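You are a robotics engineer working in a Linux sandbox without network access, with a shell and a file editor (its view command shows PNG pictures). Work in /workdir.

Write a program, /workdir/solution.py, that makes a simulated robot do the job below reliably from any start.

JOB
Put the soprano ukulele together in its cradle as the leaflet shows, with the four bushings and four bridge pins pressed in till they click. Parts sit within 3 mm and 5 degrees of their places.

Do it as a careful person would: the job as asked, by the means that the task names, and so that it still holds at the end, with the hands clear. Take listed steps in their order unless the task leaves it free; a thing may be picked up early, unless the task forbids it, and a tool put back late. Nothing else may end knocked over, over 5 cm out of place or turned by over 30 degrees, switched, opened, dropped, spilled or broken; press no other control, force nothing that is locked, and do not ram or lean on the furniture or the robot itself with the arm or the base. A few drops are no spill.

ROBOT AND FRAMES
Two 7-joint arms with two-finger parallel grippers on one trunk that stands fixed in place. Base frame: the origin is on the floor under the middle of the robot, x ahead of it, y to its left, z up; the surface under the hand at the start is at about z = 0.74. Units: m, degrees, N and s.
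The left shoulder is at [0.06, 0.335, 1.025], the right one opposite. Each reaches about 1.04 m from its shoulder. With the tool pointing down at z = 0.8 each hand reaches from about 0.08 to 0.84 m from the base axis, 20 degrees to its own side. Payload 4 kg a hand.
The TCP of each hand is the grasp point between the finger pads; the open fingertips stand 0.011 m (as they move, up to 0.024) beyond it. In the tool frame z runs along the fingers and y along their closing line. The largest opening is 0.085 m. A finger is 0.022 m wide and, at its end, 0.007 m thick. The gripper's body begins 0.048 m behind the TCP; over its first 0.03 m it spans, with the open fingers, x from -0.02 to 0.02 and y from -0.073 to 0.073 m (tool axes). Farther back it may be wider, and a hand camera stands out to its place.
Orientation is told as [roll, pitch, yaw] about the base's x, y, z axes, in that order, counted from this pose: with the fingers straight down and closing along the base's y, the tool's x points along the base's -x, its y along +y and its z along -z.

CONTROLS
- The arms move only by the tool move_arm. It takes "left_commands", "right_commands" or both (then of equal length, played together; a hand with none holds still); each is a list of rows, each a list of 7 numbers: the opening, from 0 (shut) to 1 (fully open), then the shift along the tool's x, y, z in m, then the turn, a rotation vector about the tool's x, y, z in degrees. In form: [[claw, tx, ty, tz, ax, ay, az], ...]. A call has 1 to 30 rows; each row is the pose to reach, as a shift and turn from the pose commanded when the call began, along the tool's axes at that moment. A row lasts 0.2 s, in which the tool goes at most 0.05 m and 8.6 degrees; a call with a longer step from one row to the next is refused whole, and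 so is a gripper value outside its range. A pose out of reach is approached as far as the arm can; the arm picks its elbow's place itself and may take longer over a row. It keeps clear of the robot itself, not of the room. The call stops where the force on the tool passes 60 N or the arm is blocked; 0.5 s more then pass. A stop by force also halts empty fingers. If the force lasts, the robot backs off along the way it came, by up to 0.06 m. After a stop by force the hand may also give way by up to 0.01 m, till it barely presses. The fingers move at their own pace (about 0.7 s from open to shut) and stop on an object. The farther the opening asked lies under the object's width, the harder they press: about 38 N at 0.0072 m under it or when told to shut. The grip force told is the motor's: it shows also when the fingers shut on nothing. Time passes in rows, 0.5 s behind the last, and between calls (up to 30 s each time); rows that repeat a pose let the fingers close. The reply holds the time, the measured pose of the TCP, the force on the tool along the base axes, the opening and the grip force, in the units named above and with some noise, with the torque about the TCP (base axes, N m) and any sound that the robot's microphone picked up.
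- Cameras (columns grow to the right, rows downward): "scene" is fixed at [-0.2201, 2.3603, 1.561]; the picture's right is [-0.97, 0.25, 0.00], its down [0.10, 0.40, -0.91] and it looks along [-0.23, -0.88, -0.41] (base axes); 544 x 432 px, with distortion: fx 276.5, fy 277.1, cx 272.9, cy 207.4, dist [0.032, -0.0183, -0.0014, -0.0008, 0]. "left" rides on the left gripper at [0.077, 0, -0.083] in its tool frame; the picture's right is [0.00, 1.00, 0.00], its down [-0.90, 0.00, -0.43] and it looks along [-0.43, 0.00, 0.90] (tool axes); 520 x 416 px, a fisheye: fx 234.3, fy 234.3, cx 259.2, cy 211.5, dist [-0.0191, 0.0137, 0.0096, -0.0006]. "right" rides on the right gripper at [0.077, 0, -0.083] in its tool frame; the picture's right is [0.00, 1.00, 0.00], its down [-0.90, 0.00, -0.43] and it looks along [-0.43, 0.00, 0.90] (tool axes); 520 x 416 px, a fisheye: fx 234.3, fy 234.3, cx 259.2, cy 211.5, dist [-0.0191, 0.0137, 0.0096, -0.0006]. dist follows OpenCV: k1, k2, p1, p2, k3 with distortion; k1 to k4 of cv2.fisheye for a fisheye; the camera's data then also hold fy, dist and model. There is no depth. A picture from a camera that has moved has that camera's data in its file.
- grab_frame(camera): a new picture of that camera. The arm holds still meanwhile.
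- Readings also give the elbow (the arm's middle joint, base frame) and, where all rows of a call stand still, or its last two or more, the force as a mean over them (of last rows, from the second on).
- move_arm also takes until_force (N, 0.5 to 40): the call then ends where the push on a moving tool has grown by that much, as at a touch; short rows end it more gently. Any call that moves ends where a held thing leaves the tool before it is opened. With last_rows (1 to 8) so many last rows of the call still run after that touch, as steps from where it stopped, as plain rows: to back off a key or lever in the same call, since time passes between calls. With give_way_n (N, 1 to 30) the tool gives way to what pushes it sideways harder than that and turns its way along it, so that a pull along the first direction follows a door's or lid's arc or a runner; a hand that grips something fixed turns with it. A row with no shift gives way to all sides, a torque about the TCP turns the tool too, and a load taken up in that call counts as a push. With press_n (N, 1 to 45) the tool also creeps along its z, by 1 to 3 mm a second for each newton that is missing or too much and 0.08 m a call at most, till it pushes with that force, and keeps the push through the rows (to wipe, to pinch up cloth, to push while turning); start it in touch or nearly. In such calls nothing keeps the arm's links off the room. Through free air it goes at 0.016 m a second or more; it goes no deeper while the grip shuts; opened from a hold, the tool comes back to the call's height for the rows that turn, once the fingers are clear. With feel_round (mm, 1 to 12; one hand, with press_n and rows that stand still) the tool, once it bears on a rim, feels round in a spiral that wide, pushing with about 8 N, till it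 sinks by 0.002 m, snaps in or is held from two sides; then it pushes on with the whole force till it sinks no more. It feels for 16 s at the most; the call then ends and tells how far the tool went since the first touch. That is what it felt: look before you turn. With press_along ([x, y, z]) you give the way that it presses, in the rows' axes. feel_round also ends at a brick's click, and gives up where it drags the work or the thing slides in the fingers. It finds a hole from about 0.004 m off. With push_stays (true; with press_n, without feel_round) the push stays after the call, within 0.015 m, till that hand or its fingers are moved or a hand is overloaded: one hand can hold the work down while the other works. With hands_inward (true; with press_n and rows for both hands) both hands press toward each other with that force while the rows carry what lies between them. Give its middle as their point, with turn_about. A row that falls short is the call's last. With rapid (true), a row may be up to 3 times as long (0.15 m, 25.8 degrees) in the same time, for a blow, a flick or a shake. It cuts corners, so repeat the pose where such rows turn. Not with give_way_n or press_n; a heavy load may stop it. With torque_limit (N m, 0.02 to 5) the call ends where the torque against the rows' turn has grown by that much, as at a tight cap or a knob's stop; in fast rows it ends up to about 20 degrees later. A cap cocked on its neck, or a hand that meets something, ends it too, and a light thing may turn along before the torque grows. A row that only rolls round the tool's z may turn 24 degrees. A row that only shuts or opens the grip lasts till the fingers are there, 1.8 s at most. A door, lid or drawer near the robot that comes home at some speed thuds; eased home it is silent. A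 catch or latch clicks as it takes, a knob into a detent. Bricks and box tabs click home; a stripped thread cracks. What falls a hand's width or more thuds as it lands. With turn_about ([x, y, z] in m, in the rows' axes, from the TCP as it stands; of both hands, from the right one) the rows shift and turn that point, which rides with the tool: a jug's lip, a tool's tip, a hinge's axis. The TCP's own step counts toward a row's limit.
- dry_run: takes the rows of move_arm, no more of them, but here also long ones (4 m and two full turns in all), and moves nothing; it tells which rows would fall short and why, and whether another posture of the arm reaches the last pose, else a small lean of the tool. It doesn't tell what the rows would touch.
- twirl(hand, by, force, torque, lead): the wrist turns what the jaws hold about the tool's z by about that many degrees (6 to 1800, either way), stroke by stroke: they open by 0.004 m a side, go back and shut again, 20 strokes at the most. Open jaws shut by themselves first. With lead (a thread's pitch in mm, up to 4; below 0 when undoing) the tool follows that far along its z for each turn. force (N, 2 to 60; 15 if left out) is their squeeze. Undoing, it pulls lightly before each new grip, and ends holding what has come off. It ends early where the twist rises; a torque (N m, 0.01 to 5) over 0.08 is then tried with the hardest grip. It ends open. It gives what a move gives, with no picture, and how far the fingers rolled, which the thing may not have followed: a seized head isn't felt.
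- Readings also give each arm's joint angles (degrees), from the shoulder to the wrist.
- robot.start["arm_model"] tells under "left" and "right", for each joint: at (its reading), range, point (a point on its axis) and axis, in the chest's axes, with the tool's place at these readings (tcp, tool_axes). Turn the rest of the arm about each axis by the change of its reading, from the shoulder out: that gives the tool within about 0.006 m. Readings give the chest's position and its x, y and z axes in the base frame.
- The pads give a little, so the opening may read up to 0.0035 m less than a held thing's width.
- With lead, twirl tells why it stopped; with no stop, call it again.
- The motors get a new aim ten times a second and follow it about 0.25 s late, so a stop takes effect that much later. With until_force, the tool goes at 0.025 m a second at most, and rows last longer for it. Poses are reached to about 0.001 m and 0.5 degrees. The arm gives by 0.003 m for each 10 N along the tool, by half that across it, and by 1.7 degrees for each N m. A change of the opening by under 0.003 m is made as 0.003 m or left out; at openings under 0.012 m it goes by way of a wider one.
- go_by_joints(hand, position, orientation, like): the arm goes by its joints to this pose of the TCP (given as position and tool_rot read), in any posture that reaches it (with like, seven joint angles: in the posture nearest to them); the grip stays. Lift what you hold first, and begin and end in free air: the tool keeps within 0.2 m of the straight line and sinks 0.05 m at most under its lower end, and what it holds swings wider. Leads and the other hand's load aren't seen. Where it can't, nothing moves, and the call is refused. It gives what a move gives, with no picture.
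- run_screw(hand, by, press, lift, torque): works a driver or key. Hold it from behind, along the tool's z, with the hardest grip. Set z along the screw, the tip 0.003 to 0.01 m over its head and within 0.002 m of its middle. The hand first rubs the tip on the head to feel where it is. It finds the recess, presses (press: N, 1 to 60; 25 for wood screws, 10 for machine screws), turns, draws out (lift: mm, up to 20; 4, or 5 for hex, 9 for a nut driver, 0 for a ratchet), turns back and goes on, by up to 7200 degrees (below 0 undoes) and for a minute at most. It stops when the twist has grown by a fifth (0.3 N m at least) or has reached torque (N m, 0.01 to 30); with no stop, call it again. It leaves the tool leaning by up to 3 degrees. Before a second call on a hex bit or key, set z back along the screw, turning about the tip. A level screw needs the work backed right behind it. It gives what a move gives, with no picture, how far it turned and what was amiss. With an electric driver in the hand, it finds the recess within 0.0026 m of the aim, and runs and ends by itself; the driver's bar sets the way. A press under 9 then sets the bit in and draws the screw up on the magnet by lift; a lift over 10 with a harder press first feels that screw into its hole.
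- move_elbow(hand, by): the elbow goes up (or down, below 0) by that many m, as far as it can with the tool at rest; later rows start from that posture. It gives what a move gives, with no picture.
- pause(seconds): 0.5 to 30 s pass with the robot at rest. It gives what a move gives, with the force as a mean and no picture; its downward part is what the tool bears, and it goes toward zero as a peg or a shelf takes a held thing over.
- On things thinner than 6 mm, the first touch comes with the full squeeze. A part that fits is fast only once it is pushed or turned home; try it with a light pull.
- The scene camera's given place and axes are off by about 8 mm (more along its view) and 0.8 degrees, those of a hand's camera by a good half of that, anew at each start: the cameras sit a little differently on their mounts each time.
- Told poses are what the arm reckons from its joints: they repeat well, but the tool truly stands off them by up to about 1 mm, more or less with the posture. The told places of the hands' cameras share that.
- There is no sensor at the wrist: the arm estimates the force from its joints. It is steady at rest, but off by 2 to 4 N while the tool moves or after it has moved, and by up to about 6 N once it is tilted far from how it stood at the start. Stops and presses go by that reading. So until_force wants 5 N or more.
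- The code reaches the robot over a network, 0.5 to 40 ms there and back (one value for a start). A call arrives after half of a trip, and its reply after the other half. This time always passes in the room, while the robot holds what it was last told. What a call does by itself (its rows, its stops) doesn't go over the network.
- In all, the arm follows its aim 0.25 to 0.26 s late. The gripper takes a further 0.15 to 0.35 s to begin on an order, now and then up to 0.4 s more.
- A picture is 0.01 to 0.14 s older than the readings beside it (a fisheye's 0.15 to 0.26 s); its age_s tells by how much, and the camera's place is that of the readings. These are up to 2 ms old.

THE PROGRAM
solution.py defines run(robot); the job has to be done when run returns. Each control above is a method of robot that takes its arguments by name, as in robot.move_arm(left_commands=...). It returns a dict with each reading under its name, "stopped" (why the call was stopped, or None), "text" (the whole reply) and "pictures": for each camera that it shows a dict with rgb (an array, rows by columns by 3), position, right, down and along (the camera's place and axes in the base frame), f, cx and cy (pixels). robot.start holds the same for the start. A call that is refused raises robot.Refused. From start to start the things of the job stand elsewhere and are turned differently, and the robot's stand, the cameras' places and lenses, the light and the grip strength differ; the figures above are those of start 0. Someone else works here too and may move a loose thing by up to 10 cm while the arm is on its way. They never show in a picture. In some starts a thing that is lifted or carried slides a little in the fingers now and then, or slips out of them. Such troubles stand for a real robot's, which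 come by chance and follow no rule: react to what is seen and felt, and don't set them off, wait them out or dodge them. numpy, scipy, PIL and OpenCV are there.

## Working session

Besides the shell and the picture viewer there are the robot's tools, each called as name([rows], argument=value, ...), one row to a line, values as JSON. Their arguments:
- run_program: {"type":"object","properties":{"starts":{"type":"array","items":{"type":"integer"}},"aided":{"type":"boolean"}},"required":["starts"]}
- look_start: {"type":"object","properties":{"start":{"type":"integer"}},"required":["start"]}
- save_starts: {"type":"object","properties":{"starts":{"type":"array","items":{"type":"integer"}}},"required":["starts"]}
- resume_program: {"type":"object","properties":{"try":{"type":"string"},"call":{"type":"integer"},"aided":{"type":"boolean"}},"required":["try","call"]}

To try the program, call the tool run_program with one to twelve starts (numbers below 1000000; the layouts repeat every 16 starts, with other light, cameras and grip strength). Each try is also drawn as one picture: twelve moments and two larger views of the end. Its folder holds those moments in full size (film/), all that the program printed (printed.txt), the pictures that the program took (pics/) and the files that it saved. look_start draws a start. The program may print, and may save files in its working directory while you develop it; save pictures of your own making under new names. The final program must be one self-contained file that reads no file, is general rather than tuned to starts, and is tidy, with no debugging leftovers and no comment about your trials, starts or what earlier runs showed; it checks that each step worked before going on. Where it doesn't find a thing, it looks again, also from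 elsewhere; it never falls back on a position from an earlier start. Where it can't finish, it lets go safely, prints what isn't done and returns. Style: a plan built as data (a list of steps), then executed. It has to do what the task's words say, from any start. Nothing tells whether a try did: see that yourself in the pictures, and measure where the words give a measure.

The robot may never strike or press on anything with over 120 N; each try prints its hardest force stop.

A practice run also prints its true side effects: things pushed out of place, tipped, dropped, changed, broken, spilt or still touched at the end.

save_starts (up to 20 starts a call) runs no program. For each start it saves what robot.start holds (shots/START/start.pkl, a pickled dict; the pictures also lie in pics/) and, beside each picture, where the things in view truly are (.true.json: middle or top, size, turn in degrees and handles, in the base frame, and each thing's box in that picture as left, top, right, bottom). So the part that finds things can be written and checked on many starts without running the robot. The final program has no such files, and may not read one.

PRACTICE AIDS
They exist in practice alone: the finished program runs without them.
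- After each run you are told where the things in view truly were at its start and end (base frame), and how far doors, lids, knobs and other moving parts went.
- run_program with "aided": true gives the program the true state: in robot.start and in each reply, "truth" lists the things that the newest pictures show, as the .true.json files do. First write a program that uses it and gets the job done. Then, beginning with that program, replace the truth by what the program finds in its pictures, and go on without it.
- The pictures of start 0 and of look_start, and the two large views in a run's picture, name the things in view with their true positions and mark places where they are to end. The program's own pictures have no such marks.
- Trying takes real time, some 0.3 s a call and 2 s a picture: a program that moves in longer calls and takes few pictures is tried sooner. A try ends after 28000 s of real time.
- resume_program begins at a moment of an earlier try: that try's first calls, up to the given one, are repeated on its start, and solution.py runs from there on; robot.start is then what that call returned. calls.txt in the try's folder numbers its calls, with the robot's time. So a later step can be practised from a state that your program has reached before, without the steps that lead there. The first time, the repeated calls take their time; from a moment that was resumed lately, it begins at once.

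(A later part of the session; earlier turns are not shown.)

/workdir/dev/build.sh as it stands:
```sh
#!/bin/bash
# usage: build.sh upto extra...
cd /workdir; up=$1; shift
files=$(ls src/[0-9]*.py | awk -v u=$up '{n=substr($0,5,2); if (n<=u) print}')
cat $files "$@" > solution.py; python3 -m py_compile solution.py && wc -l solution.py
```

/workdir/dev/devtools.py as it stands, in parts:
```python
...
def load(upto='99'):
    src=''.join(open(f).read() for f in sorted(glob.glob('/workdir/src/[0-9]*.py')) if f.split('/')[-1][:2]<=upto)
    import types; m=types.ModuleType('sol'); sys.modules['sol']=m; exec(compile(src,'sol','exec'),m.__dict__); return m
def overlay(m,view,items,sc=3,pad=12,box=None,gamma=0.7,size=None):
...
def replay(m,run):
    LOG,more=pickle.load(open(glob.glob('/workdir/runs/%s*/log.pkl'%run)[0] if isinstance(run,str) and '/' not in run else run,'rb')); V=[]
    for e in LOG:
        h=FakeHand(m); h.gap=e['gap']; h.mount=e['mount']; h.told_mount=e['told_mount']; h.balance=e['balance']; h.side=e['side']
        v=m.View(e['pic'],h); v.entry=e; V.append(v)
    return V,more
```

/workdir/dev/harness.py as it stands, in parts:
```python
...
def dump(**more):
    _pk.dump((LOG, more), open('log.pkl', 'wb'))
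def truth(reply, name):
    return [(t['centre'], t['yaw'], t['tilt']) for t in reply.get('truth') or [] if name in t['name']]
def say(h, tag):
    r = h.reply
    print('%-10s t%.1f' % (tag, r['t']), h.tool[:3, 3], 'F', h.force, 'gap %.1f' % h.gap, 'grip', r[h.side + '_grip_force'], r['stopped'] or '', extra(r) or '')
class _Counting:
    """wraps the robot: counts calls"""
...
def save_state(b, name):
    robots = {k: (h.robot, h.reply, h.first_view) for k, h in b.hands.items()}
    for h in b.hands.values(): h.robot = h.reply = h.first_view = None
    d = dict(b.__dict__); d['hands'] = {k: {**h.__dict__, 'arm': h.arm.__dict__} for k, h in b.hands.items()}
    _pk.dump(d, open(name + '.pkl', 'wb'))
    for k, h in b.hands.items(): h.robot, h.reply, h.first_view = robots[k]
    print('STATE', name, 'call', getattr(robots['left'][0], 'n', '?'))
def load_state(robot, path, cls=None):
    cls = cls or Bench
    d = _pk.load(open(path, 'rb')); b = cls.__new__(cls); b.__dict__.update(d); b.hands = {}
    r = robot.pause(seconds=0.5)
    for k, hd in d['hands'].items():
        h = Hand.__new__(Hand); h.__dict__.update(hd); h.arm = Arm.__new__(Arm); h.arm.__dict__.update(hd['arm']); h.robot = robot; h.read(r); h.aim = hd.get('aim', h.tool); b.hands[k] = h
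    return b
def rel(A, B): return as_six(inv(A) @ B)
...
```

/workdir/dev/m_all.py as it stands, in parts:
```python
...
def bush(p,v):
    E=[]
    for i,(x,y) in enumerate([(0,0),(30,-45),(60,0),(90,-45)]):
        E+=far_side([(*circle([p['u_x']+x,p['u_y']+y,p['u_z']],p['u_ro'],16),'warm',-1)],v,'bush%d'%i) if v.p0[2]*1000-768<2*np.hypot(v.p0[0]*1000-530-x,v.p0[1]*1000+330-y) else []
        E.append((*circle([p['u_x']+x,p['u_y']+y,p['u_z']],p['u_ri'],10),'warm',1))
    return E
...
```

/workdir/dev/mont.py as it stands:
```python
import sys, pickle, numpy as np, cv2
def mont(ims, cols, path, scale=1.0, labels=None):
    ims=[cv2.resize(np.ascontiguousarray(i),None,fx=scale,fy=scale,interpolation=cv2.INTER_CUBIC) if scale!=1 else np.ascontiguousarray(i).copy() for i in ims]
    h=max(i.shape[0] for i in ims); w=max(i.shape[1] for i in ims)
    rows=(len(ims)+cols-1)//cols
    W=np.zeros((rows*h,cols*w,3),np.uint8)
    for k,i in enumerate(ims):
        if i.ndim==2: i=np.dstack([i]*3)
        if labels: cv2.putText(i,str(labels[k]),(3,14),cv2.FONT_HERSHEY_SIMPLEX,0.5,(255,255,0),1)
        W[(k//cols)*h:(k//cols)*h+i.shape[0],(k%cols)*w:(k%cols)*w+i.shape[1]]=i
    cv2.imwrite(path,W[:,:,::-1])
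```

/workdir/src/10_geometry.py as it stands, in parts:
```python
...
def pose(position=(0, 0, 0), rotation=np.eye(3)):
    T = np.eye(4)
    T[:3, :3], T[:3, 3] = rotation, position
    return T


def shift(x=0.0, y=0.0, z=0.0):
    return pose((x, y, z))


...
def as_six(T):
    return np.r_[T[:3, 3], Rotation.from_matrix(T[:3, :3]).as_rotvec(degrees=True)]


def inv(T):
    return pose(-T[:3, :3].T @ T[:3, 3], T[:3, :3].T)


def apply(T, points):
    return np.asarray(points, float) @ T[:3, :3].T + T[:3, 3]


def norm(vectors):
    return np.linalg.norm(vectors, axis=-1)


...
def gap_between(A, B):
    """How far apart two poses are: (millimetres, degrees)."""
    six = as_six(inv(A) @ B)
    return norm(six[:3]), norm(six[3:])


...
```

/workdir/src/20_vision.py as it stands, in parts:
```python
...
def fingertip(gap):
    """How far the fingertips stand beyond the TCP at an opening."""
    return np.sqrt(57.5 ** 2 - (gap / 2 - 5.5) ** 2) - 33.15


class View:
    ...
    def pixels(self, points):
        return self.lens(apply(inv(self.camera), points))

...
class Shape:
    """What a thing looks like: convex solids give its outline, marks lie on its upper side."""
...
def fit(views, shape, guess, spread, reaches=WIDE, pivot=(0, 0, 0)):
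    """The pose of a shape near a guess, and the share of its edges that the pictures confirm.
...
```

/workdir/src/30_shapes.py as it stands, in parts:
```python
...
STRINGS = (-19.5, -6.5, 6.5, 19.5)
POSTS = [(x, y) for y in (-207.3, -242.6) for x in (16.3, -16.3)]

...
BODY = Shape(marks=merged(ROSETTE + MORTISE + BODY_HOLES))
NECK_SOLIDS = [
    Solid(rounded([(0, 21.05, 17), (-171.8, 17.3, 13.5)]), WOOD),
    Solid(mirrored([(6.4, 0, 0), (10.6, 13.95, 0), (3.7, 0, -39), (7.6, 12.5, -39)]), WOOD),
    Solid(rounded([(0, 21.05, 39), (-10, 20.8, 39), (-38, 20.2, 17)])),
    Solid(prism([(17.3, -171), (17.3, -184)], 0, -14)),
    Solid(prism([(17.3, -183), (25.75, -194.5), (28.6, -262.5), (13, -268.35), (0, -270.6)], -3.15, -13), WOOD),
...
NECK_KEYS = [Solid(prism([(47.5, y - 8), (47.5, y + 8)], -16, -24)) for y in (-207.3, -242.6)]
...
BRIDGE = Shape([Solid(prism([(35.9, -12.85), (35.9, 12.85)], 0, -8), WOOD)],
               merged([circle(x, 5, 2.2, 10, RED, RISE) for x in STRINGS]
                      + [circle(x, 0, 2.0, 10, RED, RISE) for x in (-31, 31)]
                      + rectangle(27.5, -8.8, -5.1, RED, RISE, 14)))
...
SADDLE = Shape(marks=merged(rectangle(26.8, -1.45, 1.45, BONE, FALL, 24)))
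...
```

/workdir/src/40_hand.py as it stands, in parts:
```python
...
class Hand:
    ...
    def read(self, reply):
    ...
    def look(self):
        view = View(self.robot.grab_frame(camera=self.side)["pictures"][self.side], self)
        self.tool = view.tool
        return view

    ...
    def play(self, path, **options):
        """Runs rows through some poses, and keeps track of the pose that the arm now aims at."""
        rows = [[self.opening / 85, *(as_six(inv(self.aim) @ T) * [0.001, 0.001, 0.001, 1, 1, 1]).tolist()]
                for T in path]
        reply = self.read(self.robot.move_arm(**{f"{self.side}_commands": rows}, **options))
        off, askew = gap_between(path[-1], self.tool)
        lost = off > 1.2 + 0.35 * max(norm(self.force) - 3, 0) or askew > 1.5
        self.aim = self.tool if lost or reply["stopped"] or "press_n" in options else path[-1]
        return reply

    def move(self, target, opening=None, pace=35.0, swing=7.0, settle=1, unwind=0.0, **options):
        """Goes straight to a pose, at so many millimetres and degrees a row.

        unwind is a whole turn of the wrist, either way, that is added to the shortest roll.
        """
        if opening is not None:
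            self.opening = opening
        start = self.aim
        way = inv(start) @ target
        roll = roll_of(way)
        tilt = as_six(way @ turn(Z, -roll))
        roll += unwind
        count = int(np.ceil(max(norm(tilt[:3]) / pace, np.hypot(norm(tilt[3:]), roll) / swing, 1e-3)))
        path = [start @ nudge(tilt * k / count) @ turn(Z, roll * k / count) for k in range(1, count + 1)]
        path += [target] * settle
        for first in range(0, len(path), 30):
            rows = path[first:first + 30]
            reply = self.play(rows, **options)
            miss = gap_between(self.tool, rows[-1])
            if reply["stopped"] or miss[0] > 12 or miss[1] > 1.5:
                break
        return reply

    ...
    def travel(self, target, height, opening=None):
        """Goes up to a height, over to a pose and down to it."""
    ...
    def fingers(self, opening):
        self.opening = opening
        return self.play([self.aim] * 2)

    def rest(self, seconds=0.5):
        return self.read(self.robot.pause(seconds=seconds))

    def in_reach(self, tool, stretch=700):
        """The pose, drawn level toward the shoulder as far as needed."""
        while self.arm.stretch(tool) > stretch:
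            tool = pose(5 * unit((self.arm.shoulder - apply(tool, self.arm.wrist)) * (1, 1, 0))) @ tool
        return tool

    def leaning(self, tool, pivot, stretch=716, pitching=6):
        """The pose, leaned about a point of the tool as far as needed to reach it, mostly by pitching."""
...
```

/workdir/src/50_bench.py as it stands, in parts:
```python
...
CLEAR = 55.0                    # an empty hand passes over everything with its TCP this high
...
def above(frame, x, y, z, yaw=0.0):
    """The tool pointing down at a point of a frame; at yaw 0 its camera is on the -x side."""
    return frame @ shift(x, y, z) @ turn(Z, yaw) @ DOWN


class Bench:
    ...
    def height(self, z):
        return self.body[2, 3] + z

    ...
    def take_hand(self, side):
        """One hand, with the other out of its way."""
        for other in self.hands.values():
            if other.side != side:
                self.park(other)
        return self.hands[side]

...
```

View /workdir/v/a.png

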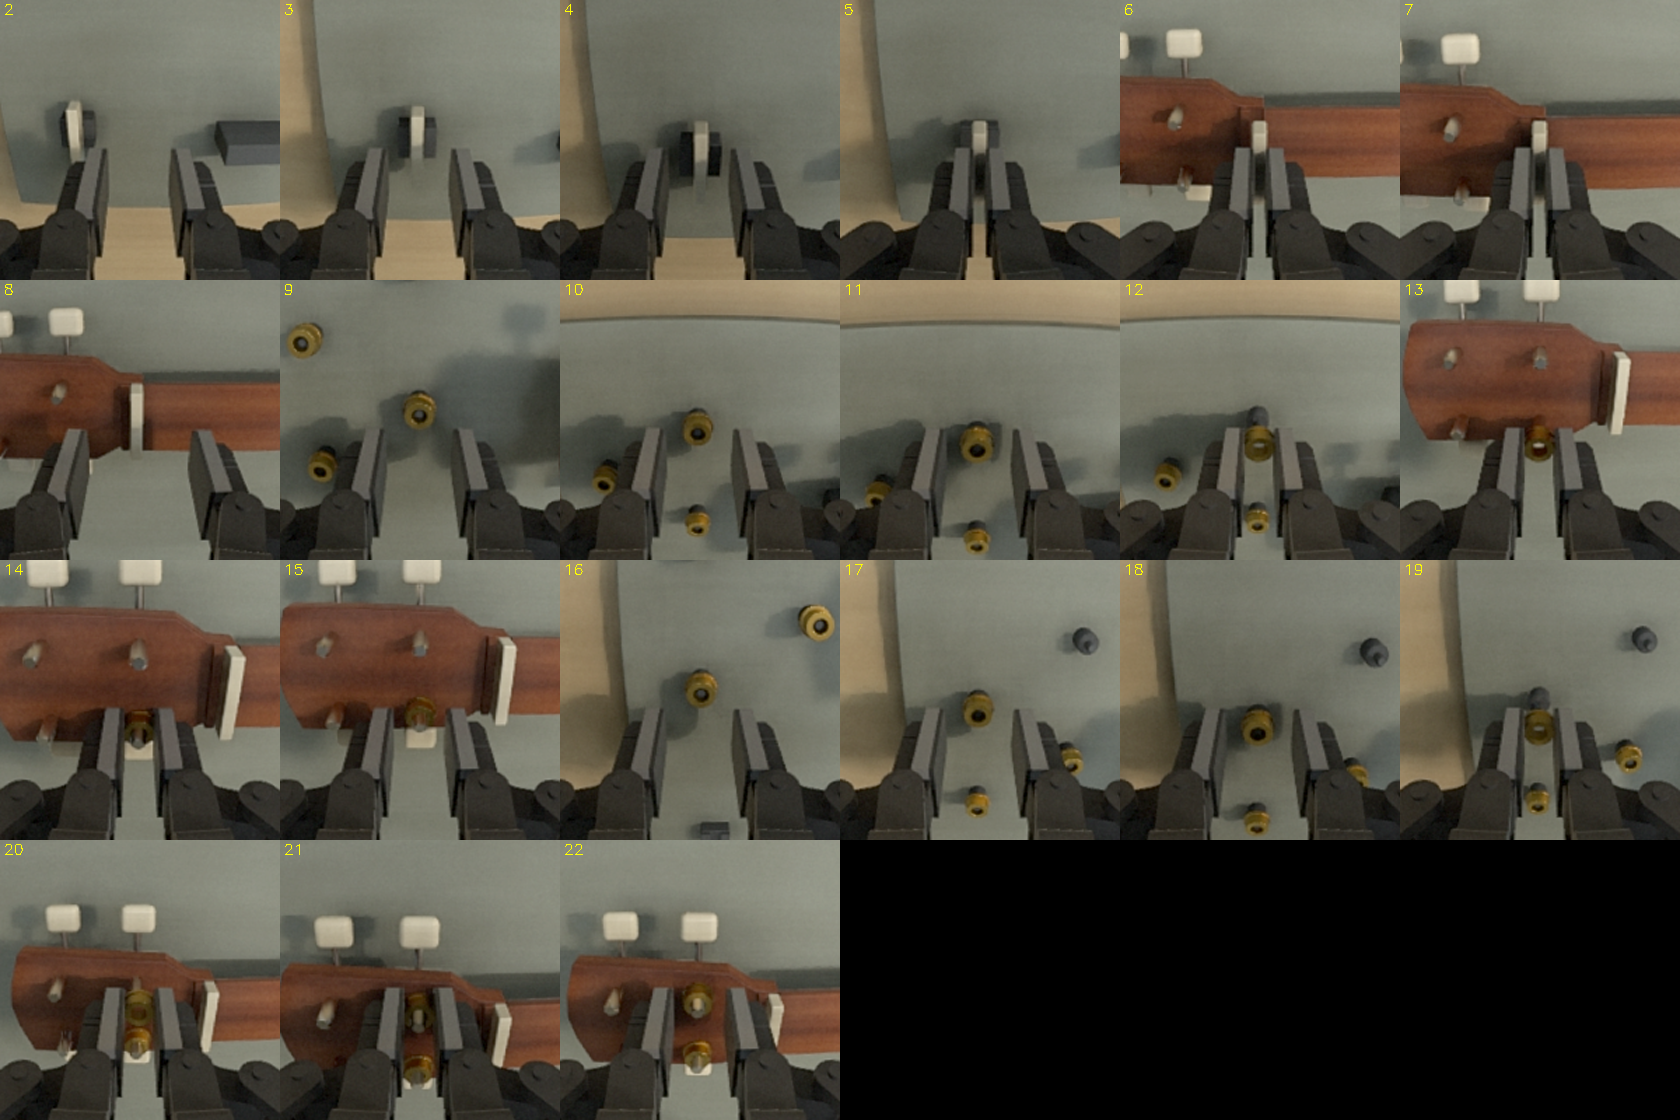

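```bash
cd /workdir && ls runs/012_start14/pics | head -20; ls runs/012_start14/film; sed -n '108,170p' runs/012_start14/calls.txt | cut -c1-100 | paste - - - -; sed -n '108,160p' runs/011_start14/calls.txt | cut -c1-100 | paste - - - -
```

```text
190_left.json
190_left.png
199_right.json
199_right.png
205_right.json
205_right.png
210_right.json
210_right.png
213_right.json
213_right.png
215_right.json
215_right.png
220_right.json
220_right.png
225_right.json
225_right.png
232_right.json
232_right.png
236_right.json
236_right.png
00_126s.png
01_133s.png
02_148s.png
03_156s.png
04_175s.png
05_188s.png
06_209s.png
07_221s.png
08_248s.png
09_262s.png
10_293s.png
11_301s.png
108 125.9 s move_arm	109 125.9 s grab_frame	110 126.0 s grab_frame	111 127.0 s pause
112 128.3 s move_arm	113 129.4 s move_arm	114 132.7 s move_arm	115 133.6 s move_arm
116 136.8 s move_arm	117 137.8 s move_arm	118 138.8 s pause	119 138.8 s grab_frame
120 139.5 s move_arm	121 140.6 s move_arm	122 141.6 s move_arm	123 142.6 s pause
124 142.6 s grab_frame	125 143.5 s move_arm	126 146.0 s move_arm	127 147.2 s move_arm
128 148.2 s pause	129 148.2 s grab_frame	130 149.3 s move_arm	131 150.3 s pause
132 150.3 s grab_frame	133 152.0 s move_arm	134 152.0 s grab_frame	135 154.0 s move_arm
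136 155.3 s move_arm	137 156.3 s pause	138 156.4 s grab_frame	139 158.3 s move_arm
140 160.0 s move_arm	141 161.3 s move_arm	142 162.3 s pause	143 162.3 s grab_frame
144 163.5 s move_arm	145 164.7 s move_arm	146 165.8 s move_arm	147 166.9 s move_arm
148 168.0 s move_arm	149 168.0 s grab_frame	150 169.8 s move_arm	151 170.7 s move_arm
152 171.7 s pause	153 171.7 s grab_frame	154 173.3 s move_arm	155 175.2 s move_arm
156 176.8 s move_arm	157 179.5 s move_arm	158 180.7 s move_arm	159 181.7 s pause
160 181.7 s grab_frame	161 182.7 s pause	162 183.7 s move_arm	163 188.2 s move_arm
164 189.9 s move_arm	165 193.7 s move_arm	166 194.6 s move_arm	167 195.6 s pause
168 195.6 s grab_frame	169 196.3 s move_arm	170 197.8 s move_arm	
108 125.9 s move_arm	109 125.9 s grab_frame	110 126.0 s grab_frame	111 127.0 s pause
112 128.3 s move_arm	113 129.4 s move_arm	114 132.7 s move_arm	115 133.6 s move_arm
116 136.8 s move_arm	117 137.8 s move_arm	118 138.8 s pause	119 138.8 s grab_frame
120 139.5 s move_arm	121 140.6 s move_arm	122 141.6 s move_arm	123 142.6 s pause
124 142.6 s grab_frame	125 143.5 s move_arm	126 146.0 s move_arm	127 147.2 s move_arm
128 148.2 s pause	129 148.2 s grab_frame	130 149.3 s move_arm	131 150.3 s pause
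132 150.3 s grab_frame	133 152.0 s move_arm	134 152.0 s grab_frame	135 154.0 s move_arm
136 155.3 s move_arm	137 156.3 s pause	138 156.4 s grab_frame	139 158.3 s move_arm
140 162.3 s move_arm	141 163.6 s move_arm	142 164.6 s pause	143 164.6 s grab_frame
144 165.8 s move_arm	145 166.9 s move_arm	146 168.1 s move_arm	147 169.2 s move_arm
148 170.3 s move_arm	149 170.3 s grab_frame	150 171.6 s move_arm	151 172.5 s move_arm
152 173.6 s pause	153 173.6 s grab_frame	154 175.3 s move_arm	155 176.6 s move_arm
156 177.5 s move_arm	157 180.3 s move_arm	158 181.4 s move_arm	159 182.4 s pause
160 182.4 s grab_frame			
```

View /workdir/runs/012_start14/film.png

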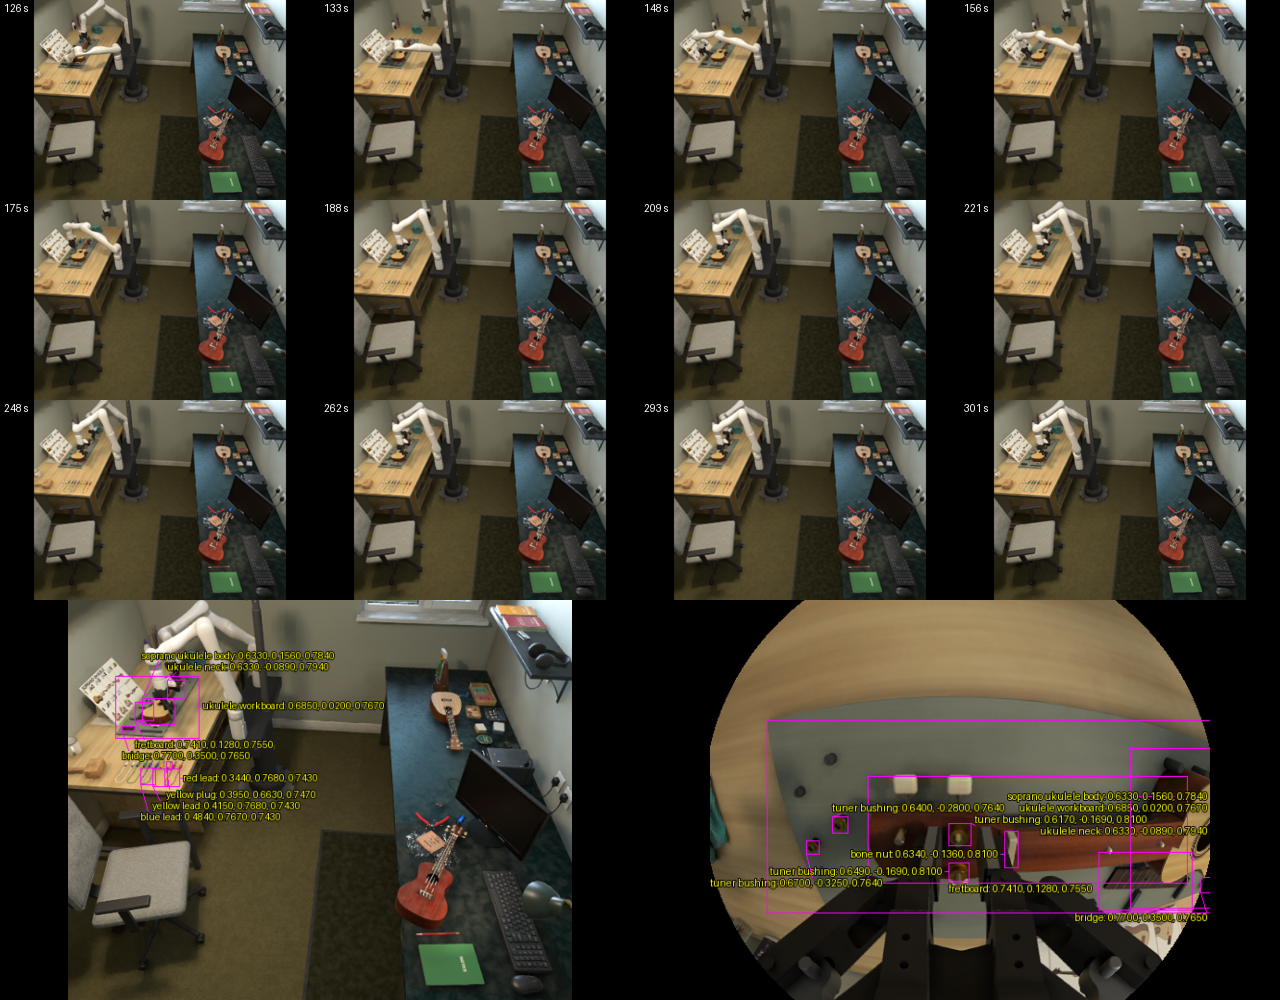

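```bash
cd /workdir && cat > dev/e10.py <<'EOF'
HEAD = Shape([NECK_SOLIDS[4], NECK_SOLIDS[3]] + NECK_KEYS, spacing=1.5)
def run(robot):
    robot = _Counting(robot); robot.n = 264
    b = load_state(robot, '/workdir/runs/012_start14/bush.pkl'); R, L = b.hands['right'], b.hands['left']
    try:
        neck = b.neck
        def views():
            V = []
            for x, y, yaw in ((70, -210, 0), (20, -210, 0), (0, -280, -90)):
                R.travel(above(neck, x, y, 40, yaw), b.height(CLEAR), 85); R.rest(); V.append(R.look())
            f = fit(V, HEAD, neck, [1, 1, .5, 0, 0, .2], pivot=(0, -220, 0)); print('head', rel(neck, f.pose), f.score)
            print(truth(R.reply, 'bushing'), truth(R.reply, 'nut'), truth(R.reply, 'fret'))
            return f.pose
        neck = views()
        for k in range(2):
            goal = neck @ shift(*POSTS[k], 3.85); tip = fingertip(7)
            R.travel(above(goal, 0, 0, tip + 12), b.height(50), 7); R.rest(); say(R, 'over')
            for z in range(2, -14, -2):
                R.move(above(goal, 0, 0, tip + z), pace=1, settle=2); say(R, 'z%d' % z); print('     tip', apply(inv(goal) @ R.tool, Z * tip))
                if R.force[2] > 38: break
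            R.move(above(goal, 0, 0, tip + 20)); say(R, 'up'); print([k for k in R.reply if k not in robot.start])
        views()
    finally:
        dump(body=b.body, neck=neck)
EOF
dev/build.sh 50 dev/harness.py dev/e10.py
```

```text
820 solution.py
```

resume_program(try="012_start14", call=264, aided=true)

```text
start 14: the program ran to its end; ended at 374 s after 57 calls; force stops 0; side effects: none; picture: runs/013_start14/film.png
truly, at the start (base frame, m): ukulele neck middle [0.778, -0.125, 0.779], turned -90.0 degrees; fretboard middle [0.785, 0.171, 0.765], turned -90.0 degrees; bone nut middle [0.775, -0.315, 0.766], turned -90.0 degrees; bridge middle [0.77, 0.35, 0.765], turned -90.0 degrees; bone saddle middle [0.61, 0.31, 0.766], turned -90.0 degrees; bridge pin middle [0.541, 0.429, 0.743], turned -96.0 degrees; bridge pin middle [0.526, 0.309, 0.743], turned 159.0 degrees; tuner bushing middle [0.58, -0.28, 0.764], turned -90.0 degrees; tuner bushing middle [0.61, -0.325, 0.764], turned -90.0 degrees; tuner bushing middle [0.64, -0.28, 0.764], turned -90.0 degrees; tuner bushing middle [0.67, -0.325, 0.764], turned -90.0 degrees; soprano ukulele body middle [0.633, 0.155, 0.784], turned -90.0 degrees; ukulele workboard middle [0.685, 0.02, 0.767], turned -90.0 degrees
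truly, at the end (base frame, m): ukulele neck middle [0.632, -0.09, 0.794], turned -90.0 degrees; fretboard middle [0.741, 0.128, 0.755], turned -100.0 degrees; bone nut middle [0.633, -0.136, 0.81], turned -90.0 degrees; bridge middle [0.77, 0.35, 0.765], turned -90.0 degrees; tuner bushing middle [0.648, -0.169, 0.808], turned -90.0 degrees; tuner bushing middle [0.616, -0.169, 0.808], turned -89.0 degrees; tuner bushing middle [0.64, -0.28, 0.764], turned -90.0 degrees; tuner bushing middle [0.67, -0.325, 0.764], turned -90.0 degrees; ukulele workboard middle [0.685, 0.02, 0.767], turned -90.0 degrees; yellow plug middle [0.395, 0.663, 0.747], turned 119.0 degrees; red plug middle [0.365, 0.663, 0.747], turned 171.0 degrees; yellow plug middle [0.435, 0.663, 0.747], turned 168.0 degrees; yellow lead middle [0.415, 0.768, 0.743]; red lead middle [0.344, 0.768, 0.743]; teal t-shirt middle [0.658, -0.63, 0.772], its own corners (two of the hem, then the upper outer ends) [[0.579, -0.635, 0.741], [0.651, -0.626, 0.741], [0.708, -0.729, 0.741], [0.603, -0.554, 0.741]], the middle of its top edge [0.742, -0.653, 0.745], 20% lying open; blue lead middle [0.484, 0.767, 0.743]
 0.755], -100.0, 0)]
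over       t322.8 [ 649.12 -168.04  848.55] F [0.8 0.3 0.9] gap 6.5 grip 0.0  
z2         t325.7 [ 649.62 -168.24  838.55] F [2.  0.6 0.5] gap 6.5 grip 0.4  
     tip [ 0.33 -0.38  2.39]
z0         t327.0 [ 649.52 -168.04  837.35] F [1.  0.6 2.7] gap 6.5 grip 0.3  
     tip [ 0.23 -0.18  1.19]
z-2        t328.7 [ 649.52 -168.04  837.05] F [2.6 1.3 7.2] gap 6.5 grip 0.1  
     tip [ 0.36 -0.13  0.89]
z-4        t330.6 [ 649.82 -167.94  836.85] F [ 0.9  0.  11.8] gap 6.5 grip 0.0  
     tip [ 0.61 -0.08  0.69]
z-6        t332.9 [ 650.32 -167.94  836.35] F [ 0.2 -0.9 22.6] gap 6.7 grip 0.5  
     tip [1.16 0.14 0.19]
z-8        t334.3 [ 650.32 -168.24  835.55] F [-1.8 -1.7 23.1] gap 6.7 grip 0.7  ['heard: snap']
     tip [ 1.11 -0.2  -0.61]
z-10       t335.6 [ 650.62 -168.14  835.45] F [-2.  -1.8 25.6] gap 6.7 grip 0.5  
     tip [ 1.46 -0.1  -0.71]
z-12       t338.9 [ 651.32 -167.84  835.25] F [-1.2 -4.  41. ] gap 7.5 grip 2.0  
     tip [ 2.24  0.07 -0.91]
up         t339.8 [ 646.72 -167.84  837.95] F [ 0.9  0.3 -1.1] gap 6.7 grip 0.4  
["right joints allow a turn about the tool's z of"]
over       t343.4 [ 616.32 -168.14  848.65] F [ 2.3 -0.6 -2.4] gap 6.5 grip 0.1  
z2         t346.3 [ 617.12 -167.64  838.25] F [1.8 0.9 0.7] gap 6.5 grip 0.1  
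     tip [0.39 0.26 2.09]
z0         t347.6 [ 617.42 -167.74  837.45] F [ 2.  -1.   2.6] gap 6.5 grip 0.1  
     tip [0.69 0.16 1.29]
z-2        t349.3 [ 617.22 -167.74  837.15] F [ 2.  -1.4  7.2] gap 6.5 grip 0.3  
     tip [0.61 0.16 0.99]
z-4        t351.4 [ 617.22 -167.64  836.95] F [ 0.2 -2.3 13.4] gap 6.5 grip 0.2  
     tip [0.66 0.26 0.79]
z-6        t352.8 [ 617.22 -167.64  836.65] F [-0.7 -2.8 16.6] gap 6.5 grip 0.9  
     tip [0.66 0.26 0.49]
z-8        t355.5 [ 617.02 -167.84  835.45] F [-3.3 -2.3 29.2] gap 6.7 grip 1.0  ['heard: snap']
     tip [ 0.58  0.07 -0.71]
z-10       t356.8 [ 617.32 -167.74  835.45] F [-4.2 -2.7 32.3] gap 7.3 grip 2.0  
     tip [ 0.93  0.17 -0.71]
z-12       t358.3 [ 617.52 -167.74  835.35] F [-3.6 -2.9 35. ] gap 7.3 grip 2.2  
     tip [ 1.17  0.17 -0.81]
up         t359.2 [ 615.22 -168.64  845.25] F [1.6 0.  0.9] gap 6.5 grip 0.1  
["right joints allow a turn about the tool's z of"]
head [ 0.05 -0.4   0.05  0.   -0.   -0.3 ] 0.9400336473243223
[([0.648, -0.169, 0.808], -90.0, 0), ([0.616, -0.169, 0.808], -89.0, 0), ([0.64, -0.28, 0.764], -90.0, 0), ([0.67, -0.325, 0.764], -90.0, 0)] [([0.633, -0.136, 0.81], -90.0, 0)] [([0.741, 0.128, 0.755], -100.0, 0)]
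```

```bash
cd /workdir && python3 - <<'EOF'
s=open('src/40_hand.py').read()
old=s[s.index("        off, askew = gap_between(path[-1]"):s.index("    def move(self")]
new='''        off, askew = gap_between(path[-1], self.tool)
        fell_short = norm(self.force) < 7 and (off > 3 or askew > 1.5)
        self.aim = self.tool if fell_short or reply["stopped"] or "press_n" in options else path[-1]
        return reply

'''
s=s.replace(old,new)
open('src/40_hand.py','w').write(s)
EOF
cat > dev/t.py <<'EOF'
import sys,time; sys.path.insert(0,'dev')
from devtools import *
m=load('50'); V,more=replay(m,'013'); rel=lambda A,B:m.as_six(m.inv(A)@B)
HEAD = m.Shape([m.NECK_SOLIDS[4], m.NECK_SOLIDS[3]] + m.NECK_KEYS, spacing=1.5)
ims=[]
for W in (V[:3],V[3:]):
    N=m.fit(W,HEAD,more['neck'],[1,1,1,0,0,.5],pivot=(0,-220,0)).pose; items=[(HEAD,N)]
    f=m.fit(W,m.NUT,N@m.shift(0,-174.7,7.4),[1,1,1,0,0,1],m.NEAR); print('nut',rel(N,f.pose),f.score); items.append((m.NUT,f.pose))
    for k in range(2):
        f=m.fit(W,m.BUSHING,N@m.shift(*m.POSTS[k],3.5),[1,1,1,0,0,0],m.NEAR); print('bush',rel(N,f.pose),f.score); items.append((m.BUSHING,f.pose))
for v in W: ims.append(overlay(m,v,items,size=650)); 
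for v in W: ims.append(overlay(m,v,[],size=650,box=None if 0 else tuple(np.r_[v.pixels(m.apply(N,(0,-220,0)))-90,v.pixels(m.apply(N,(0,-220,0)))+90].clip(0).astype(int))))
mont(ims,3,'v/a.png',1.0)
EOF
python3 dev/t.py
```

```text
nut [   0.81 -175.18    7.91   -0.      0.      0.17] 0.9912280701754386
bush [  16.19 -207.85    5.41    0.      0.      0.  ] 0.6365169389365556
bush [ -15.95 -207.85    6.07    0.      0.      0.  ] 0.7728437133844147
nut [   1.28 -174.98    7.91    0.      0.      0.16] 1.0
bush [  16.25 -207.94    3.98    0.      0.      0.  ] 0.7252856053764439
bush [ -16.24 -207.97    4.53    0.      0.      0.  ] 0.7482549566087348
```

View /workdir/v/a.png

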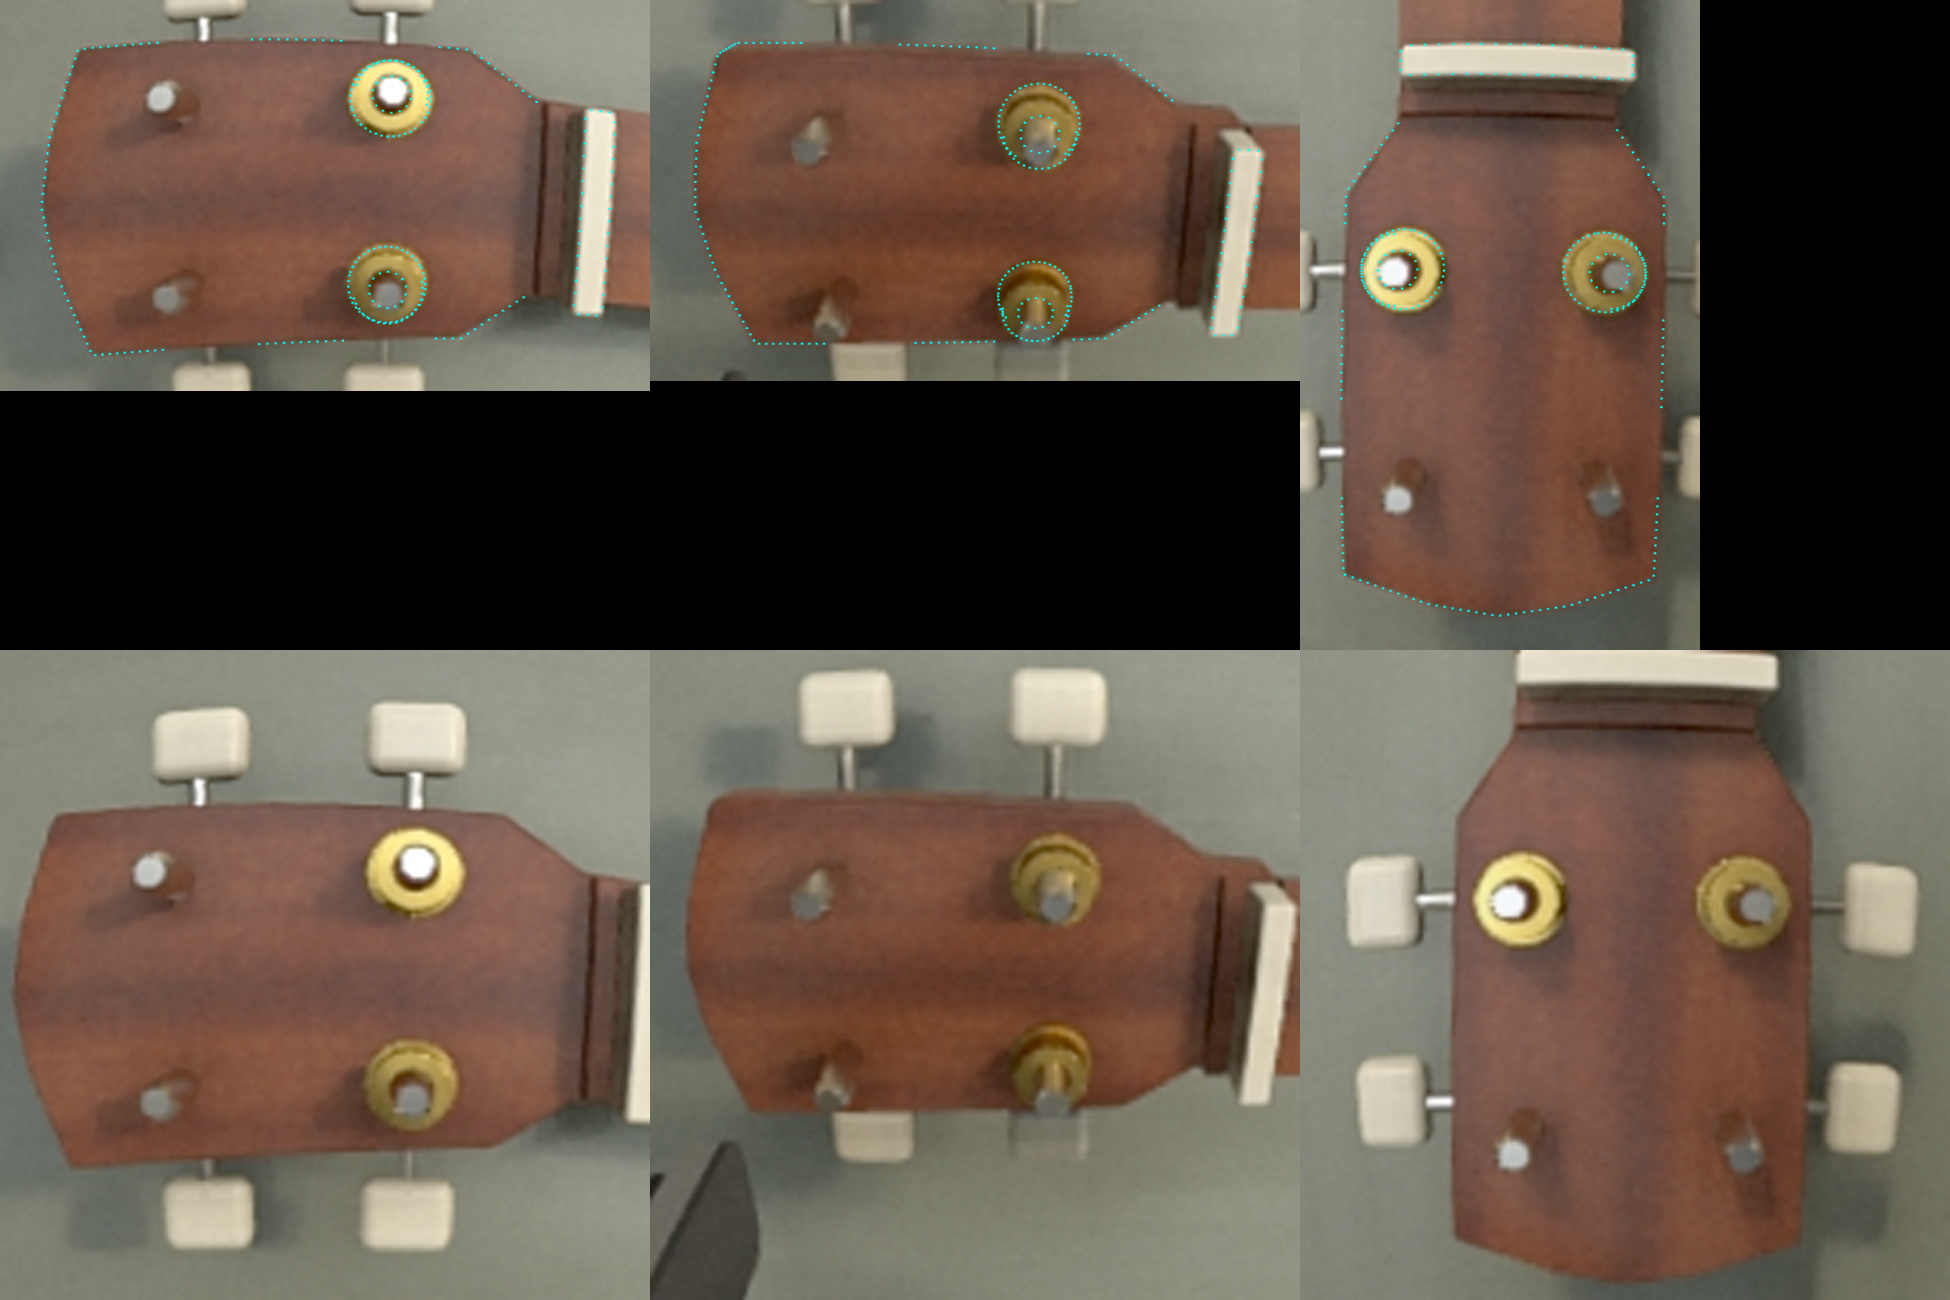

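```bash
cd /workdir && sed -i 's/(-207.3, -242.6)/(-207.95, -243.25)/g; s/for x in (16.3, -16.3)/for x in (16.25, -16.25)/' src/30_shapes.py && cat > dev/e11.py <<'EOF'
def grip_pose(hand, part, point, yaw, width, **lean):
    tip = fingertip(width); x, y, z = point
    upright = above(part, x, y, z + tip, yaw)
    T = hand.leaning(upright, Z * tip, **lean)
    corners = apply(inv(part) @ T, [(sx * 11, sy * width / 2, tip) for sx in (-1, 1) for sy in (-1, 1)]).reshape(2, 2, 3)
    low = corners[..., 2].min(0).mean()
    return pose(part[:3, 2] * (z - low)) @ T
def press(b, R, spot, yaw, force, depth=15):
    R.move(above(spot, 0, 0, 24.3 + 8, yaw), 0, settle=4)
    R.move(shift(z=-8 - depth) @ R.aim, pace=1.0, until_force=force); say(R, 'press'); print('    tip', apply(inv(spot) @ R.tool, Z * 24.3))
    R.move(shift(z=30) @ R.aim)
def run(robot):
    robot = _Counting(robot); robot.n = 264
    b = load_state(robot, '/workdir/runs/012_start14/bush.pkl'); R, L = b.hands['right'], b.hands['left']
    try:
        L = b.take_hand('left'); views = []
        for x in (70, 0):
            L.travel(above(b.body, x, 80, 45, 0), b.height(CLEAR), 85); L.rest(); views.append(L.look())
        f = fit(views, BODY, b.body, [1, 1, .5, 0, 0, .3]); print('body', rel(b.body, f.pose), f.score); body = f.pose
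        for name, shape, rest, depth, width, goal, zs in (('bridge', BRIDGE, (137, 239.4, -39.1), -6.5, 25.7, shift(0, 107, 8), (11, 8, 5, 2, 0, -2)), ('saddle', SADDLE, (-23, 199.4, -37.3), -4, 3, shift(0, 107 - 6.95, 12.5), (9, 6, 4, 2, 0, -2))):
            part = b.body @ shift(*rest); views = []
            grip = grip_pose(L, part, (0, 0, depth), 0, width)
            L.travel(L.in_reach(shift(60, 0, 30) @ grip, 719), b.height(CLEAR), width + 16); L.rest(); views.append(L.look())
            L.move(L.in_reach(shift(z=14) @ grip, 719)); L.rest(); views.append(L.look())
            f = fit(views, shape, part, [2, 2, .5, 0, 0, 2]); print(name, rel(part, f.pose), f.score); part = f.pose
            grip = grip_pose(L, part, (0, 0, depth), 0, width)
            L.move(grip, pace=5, until_force=10); say(L, 'at'); L.look(); L.fingers(0); say(L, 'shut'); held = inv(L.tool) @ part
            L.move(shift(z=14) @ L.aim, pace=4); L.rest(); say(L, 'lift')
            f = fit([L.look()], shape, L.tool @ held, [2, 1, .5, 1, 2, 1]); print('held', rel(L.tool @ held, f.pose), f.score, truth(L.reply, name))
            goal = body @ goal
            L.move(shift(0, 0, 55) @ L.aim, pace=12)
            L.move(shift(z=20) @ goal @ inv(held), pace=15); L.move(shift(z=12) @ goal @ inv(held), pace=5); L.rest(); say(L, 'hover')
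            v = L.look(); f = fit([v], shape, L.tool @ held, [2, 1, .5, 1, 2, 1]); print('held', rel(L.tool @ held, f.pose), f.score, truth(L.reply, name))
            held = inv(L.tool) @ f.pose
            for z in zs:
                L.move(shift(z=z) @ goal @ inv(held), pace=1.5, until_force=8); say(L, 'z%d' % z); print('    ', rel(goal, L.tool @ held))
            L.look(); L.fingers(width + 10); L.move(shift(z=20) @ L.aim, 50); L.rest(); v = L.look(); print(truth(L.reply, name))
            press(b, L, goal, 0, 20); print(truth(L.reply, name)); views = []
            for x in (70, 0):
                L.travel(above(b.body, x, 80, 45, 0), b.height(CLEAR), 85); L.rest(); views.append(L.look())
            f = fit(views, BODY, body, [1, 1, .5, 0, 0, .3]); print('body', rel(b.body, f.pose), f.score); body = f.pose
            f = fit(views, BRIDGE, body @ shift(0, 107, 8), [1, 1, 1, 0, 0, 1]); print('bridge', rel(body, f.pose), f.score); b.bridge = f.pose
        f = fit(views, SADDLE, goal, [1, 1, 3, 0, 0, 1]); print('saddle', rel(b.bridge, f.pose), f.score)
        save_state(b, 'saddle')
    finally:
        dump(body=b.body)
EOF
dev/build.sh 50 dev/harness.py dev/e11.py
```

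```text
842 solution.py
```

resume_program(try="012_start14", call=264, aided=true)

```text
start 14: the program ran to its end; ended at 406 s after 97 calls; force stops 0; side effects: none; picture: runs/014_start14/film.png
truly, at the start (base frame, m): ukulele neck middle [0.778, -0.125, 0.779], turned -90.0 degrees; fretboard middle [0.785, 0.171, 0.765], turned -90.0 degrees; bone nut middle [0.775, -0.315, 0.766], turned -90.0 degrees; bridge middle [0.77, 0.35, 0.765], turned -90.0 degrees; bone saddle middle [0.61, 0.31, 0.766], turned -90.0 degrees; bridge pin middle [0.541, 0.429, 0.743], turned -96.0 degrees; bridge pin middle [0.526, 0.309, 0.743], turned 159.0 degrees; tuner bushing middle [0.58, -0.28, 0.764], turned -90.0 degrees; tuner bushing middle [0.61, -0.325, 0.764], turned -90.0 degrees; tuner bushing middle [0.64, -0.28, 0.764], turned -90.0 degrees; tuner bushing middle [0.67, -0.325, 0.764], turned -90.0 degrees; soprano ukulele body middle [0.633, 0.155, 0.784], turned -90.0 degrees; ukulele workboard middle [0.685, 0.02, 0.767], turned -90.0 degrees
truly, at the end (base frame, m): ukulele neck middle [0.633, -0.089, 0.794], turned -90.0 degrees; fretboard middle [0.741, 0.128, 0.755], turned -100.0 degrees; bone nut middle [0.634, -0.136, 0.81], turned -90.0 degrees; bridge middle [0.634, 0.219, 0.812], turned -90.0 degrees; bone saddle middle [0.634, 0.211, 0.821], turned -89.0 degrees; bridge pin middle [0.541, 0.429, 0.743], turned -96.0 degrees; bridge pin middle [0.526, 0.309, 0.743], turned 159.0 degrees; bridge pin middle [0.627, 0.448, 0.743], turned 142.0 degrees; bridge pin middle [0.696, 0.426, 0.743], turned 153.0 degrees; tuner bushing middle [0.649, -0.169, 0.81], turned -89.0 degrees; tuner bushing middle [0.617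, -0.169, 0.81], turned -89.0 degrees; tuner bushing middle [0.64, -0.28, 0.764], turned -90.0 degrees; tuner bushing middle [0.67, -0.325, 0.764], turned -90.0 degrees; soprano ukulele body middle [0.633, 0.156, 0.784], turned -90.0 degrees; ukulele workboard middle [0.685, 0.02, 0.767], turned -90.0 degrees; ukulele leaflet middle [0.958, 0.097, 0.873], turned -91.0 degrees
 (left hand): the force on the tool changed by as much as was asked; the commanded pose now lies on the row's line, as far along as the tool got"]
    tip [-0.13 -0.25 -0.6 ]
[([0.633, 0.219, 0.812], -90.0, 0), ([0.541, 0.429, 0.743], -96.0, 83), ([0.526, 0.309, 0.743], 159.0, 90), ([0.627, 0.448, 0.743], 142.0, 83), ([0.696, 0.426, 0.743], 153.0, 84)]
body [ 1.16  0.27  0.18  0.    0.   -0.04] 0.7400173180707679
bridge [ -0.09 107.46   8.39   0.     0.    -0.16] 0.4046815447461829
saddle [ 1.17 -0.19  0.34  0.    0.   -0.11] 0.8888888888888888
at         t371.3 [611.46 311.74 791.61] F [0.2 0.7 2.6] gap 19.2 grip 0.1  
shut       t372.9 [611.36 311.64 791.51] F [0.1 0.8 2.6] gap 3.2 grip 28.5  
lift       t375.4 [610.96 311.34 805.11] F [ 0.3 -0.2  0.3] gap 3.2 grip 27.8  
held [-0.14  0.85 -0.03  0.   -0.22 -0.54] 0.8608598828258761 [([0.61, 0.311, 0.78], -90.0, 4)]
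hover      t381.4 [634.76 213.14 853.11] F [1.1 1.  0.9] gap 3.2 grip 28.0  
held [-0.11  0.94  0.02 -0.01  0.15 -0.15] 0.8636363636363636 [([0.633, 0.213, 0.828], -90.0, 4)]
z9         t382.8 [635.06 211.94 850.51] F [1.1 0.3 1. ] gap 3.2 grip 28.0  
     [ 0.58  0.11  9.37 -0.   -0.35  0.28]
z6         t383.9 [634.96 211.84 847.21] F [0.4 0.7 1.2] gap 3.2 grip 27.6  
     [ 0.48  0.01  6.07 -0.   -0.35  0.28]
z4         t385.0 [635.36 212.04 846.11] F [0.4 1.  3.1] gap 3.2 grip 27.7  
     [ 0.88  0.2   4.97 -0.   -0.35  0.28]
z2         t386.1 [635.56 211.94 845.91] F [0.1 1.3 6.3] gap 3.2 grip 27.7  
     [ 1.05  0.1   4.77 -0.   -0.25  0.28]
z0         t387.2 [635.46 212.04 845.91] F [1.2 0.6 8.8] gap 3.2 grip 27.5  
     [ 0.98  0.17  4.77 -0.1  -0.35  0.28]
z-2        t388.4 [635.56 211.84 845.81] F [-0.1  1.8 12. ] gap 2.7 grip 27.8  
     [ 1.12  0.01  4.67 -0.   -0.45  0.28]
[([0.634, 0.211, 0.821], -90.0, 0)]
press      t398.5 [634.86 211.34 850.11] F [0.8 0.3 4.1] gap 0.0 grip 23.4 stopped in row 19 (left hand): the force on the tool changed by as much as was asked; the commanded pose now lies on the row's line, as far along as the tool got ["stopped in row 19 (left hand): the force on the tool changed by as much as was asked; the commanded pose now lies on the row's line, as far along as the tool got"]
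    tip [ 0.74 -0.54  4.89]
[([0.634, 0.211, 0.821], -89.0, 0)]
body [ 1.23  0.42  0.11  0.    0.   -0.11] 0.7530525603047479
bridge [  0.2  107.2    8.37   0.     0.     0.26] 0.2536280488766001
saddle [ 0.76 -7.8   9.29  0.    0.    0.38] 0.8333333333333334
STATE saddle call 361
```

```bash
cd /workdir && head -c 1200 runs/014_start14/printed.txt; cat > dev/t.py <<'EOF'
import sys,time; sys.path.insert(0,'dev')
from devtools import *
m=load('50'); V,more=replay(m,'014')
mont([(255*(v.rgb[110:330,160:360]/255)**0.7).astype(np.uint8) for v in V[2:]],6,'v/a.png',1.4,labels=range(2,99))
EOF
python3 dev/t.py
```

```text
body [ 1.05  0.54  0.47  0.    0.   -0.04] 0.9501492750758823
bridge [ 1.2  -0.4   0.23  0.    0.   -0.07] 0.6775108495557512
at         t324.8 [769.46 349.24 784.51] F [-0.8  0.9  2.9] gap 41.5 grip 0.0  
shut       t326.2 [769.76 349.44 785.81] F [-0.1  1.   3.3] gap 26.0 grip 32.6  
lift       t328.7 [770.06 349.24 799.11] F [0.1 0.4 1. ] gap 26.0 grip 32.9  
held [ 0.32 -1.19  0.28 -0.    0.09  0.03] 0.6291889077421632 [([0.77, 0.349, 0.778], -90.0, 0), ([0.627, 0.448, 0.743], 142.0, 83), ([0.696, 0.426, 0.743], 153.0, 84)]
hover      t335.9 [633.26 218.14 846.41] F [-1.3  2.1  3.1] gap 26.0 grip 32.7  
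held [ 0.5  -1.16  0.03 -0.21 -0.23  0.07] 0.3578309809762909 [([0.634, 0.218, 0.826], -90.0, 0), ([0.627, 0.448, 0.743], 142.0, 83), ([0.696, 0.426, 0.743], 153.0, 84)]
z11        t337.1 [632.46 218.94 845.11] F [-1.3  1.5  1.9] gap 26.0 grip 32.9  
     [ 0.1  -0.05 11.99 -0.31 -0.23  0.04]
z8         t338.4 [632.16 219.44 841.31] F [-1.   1.   2.5] gap 26.0 grip 32.8  
     [-0.2   0.45  8.19 -0.31 -0.23  0.04]
z5         t339.7 [632.56 219.24 838.71] F [0.3 1.7 2.1] gap 26.0 grip 33.3  
     [ 0.2   0.25  5.59 -0.31 -0.23  0.04]
z2         t341.0 [632.46 218.94 835.81] F [0.
```

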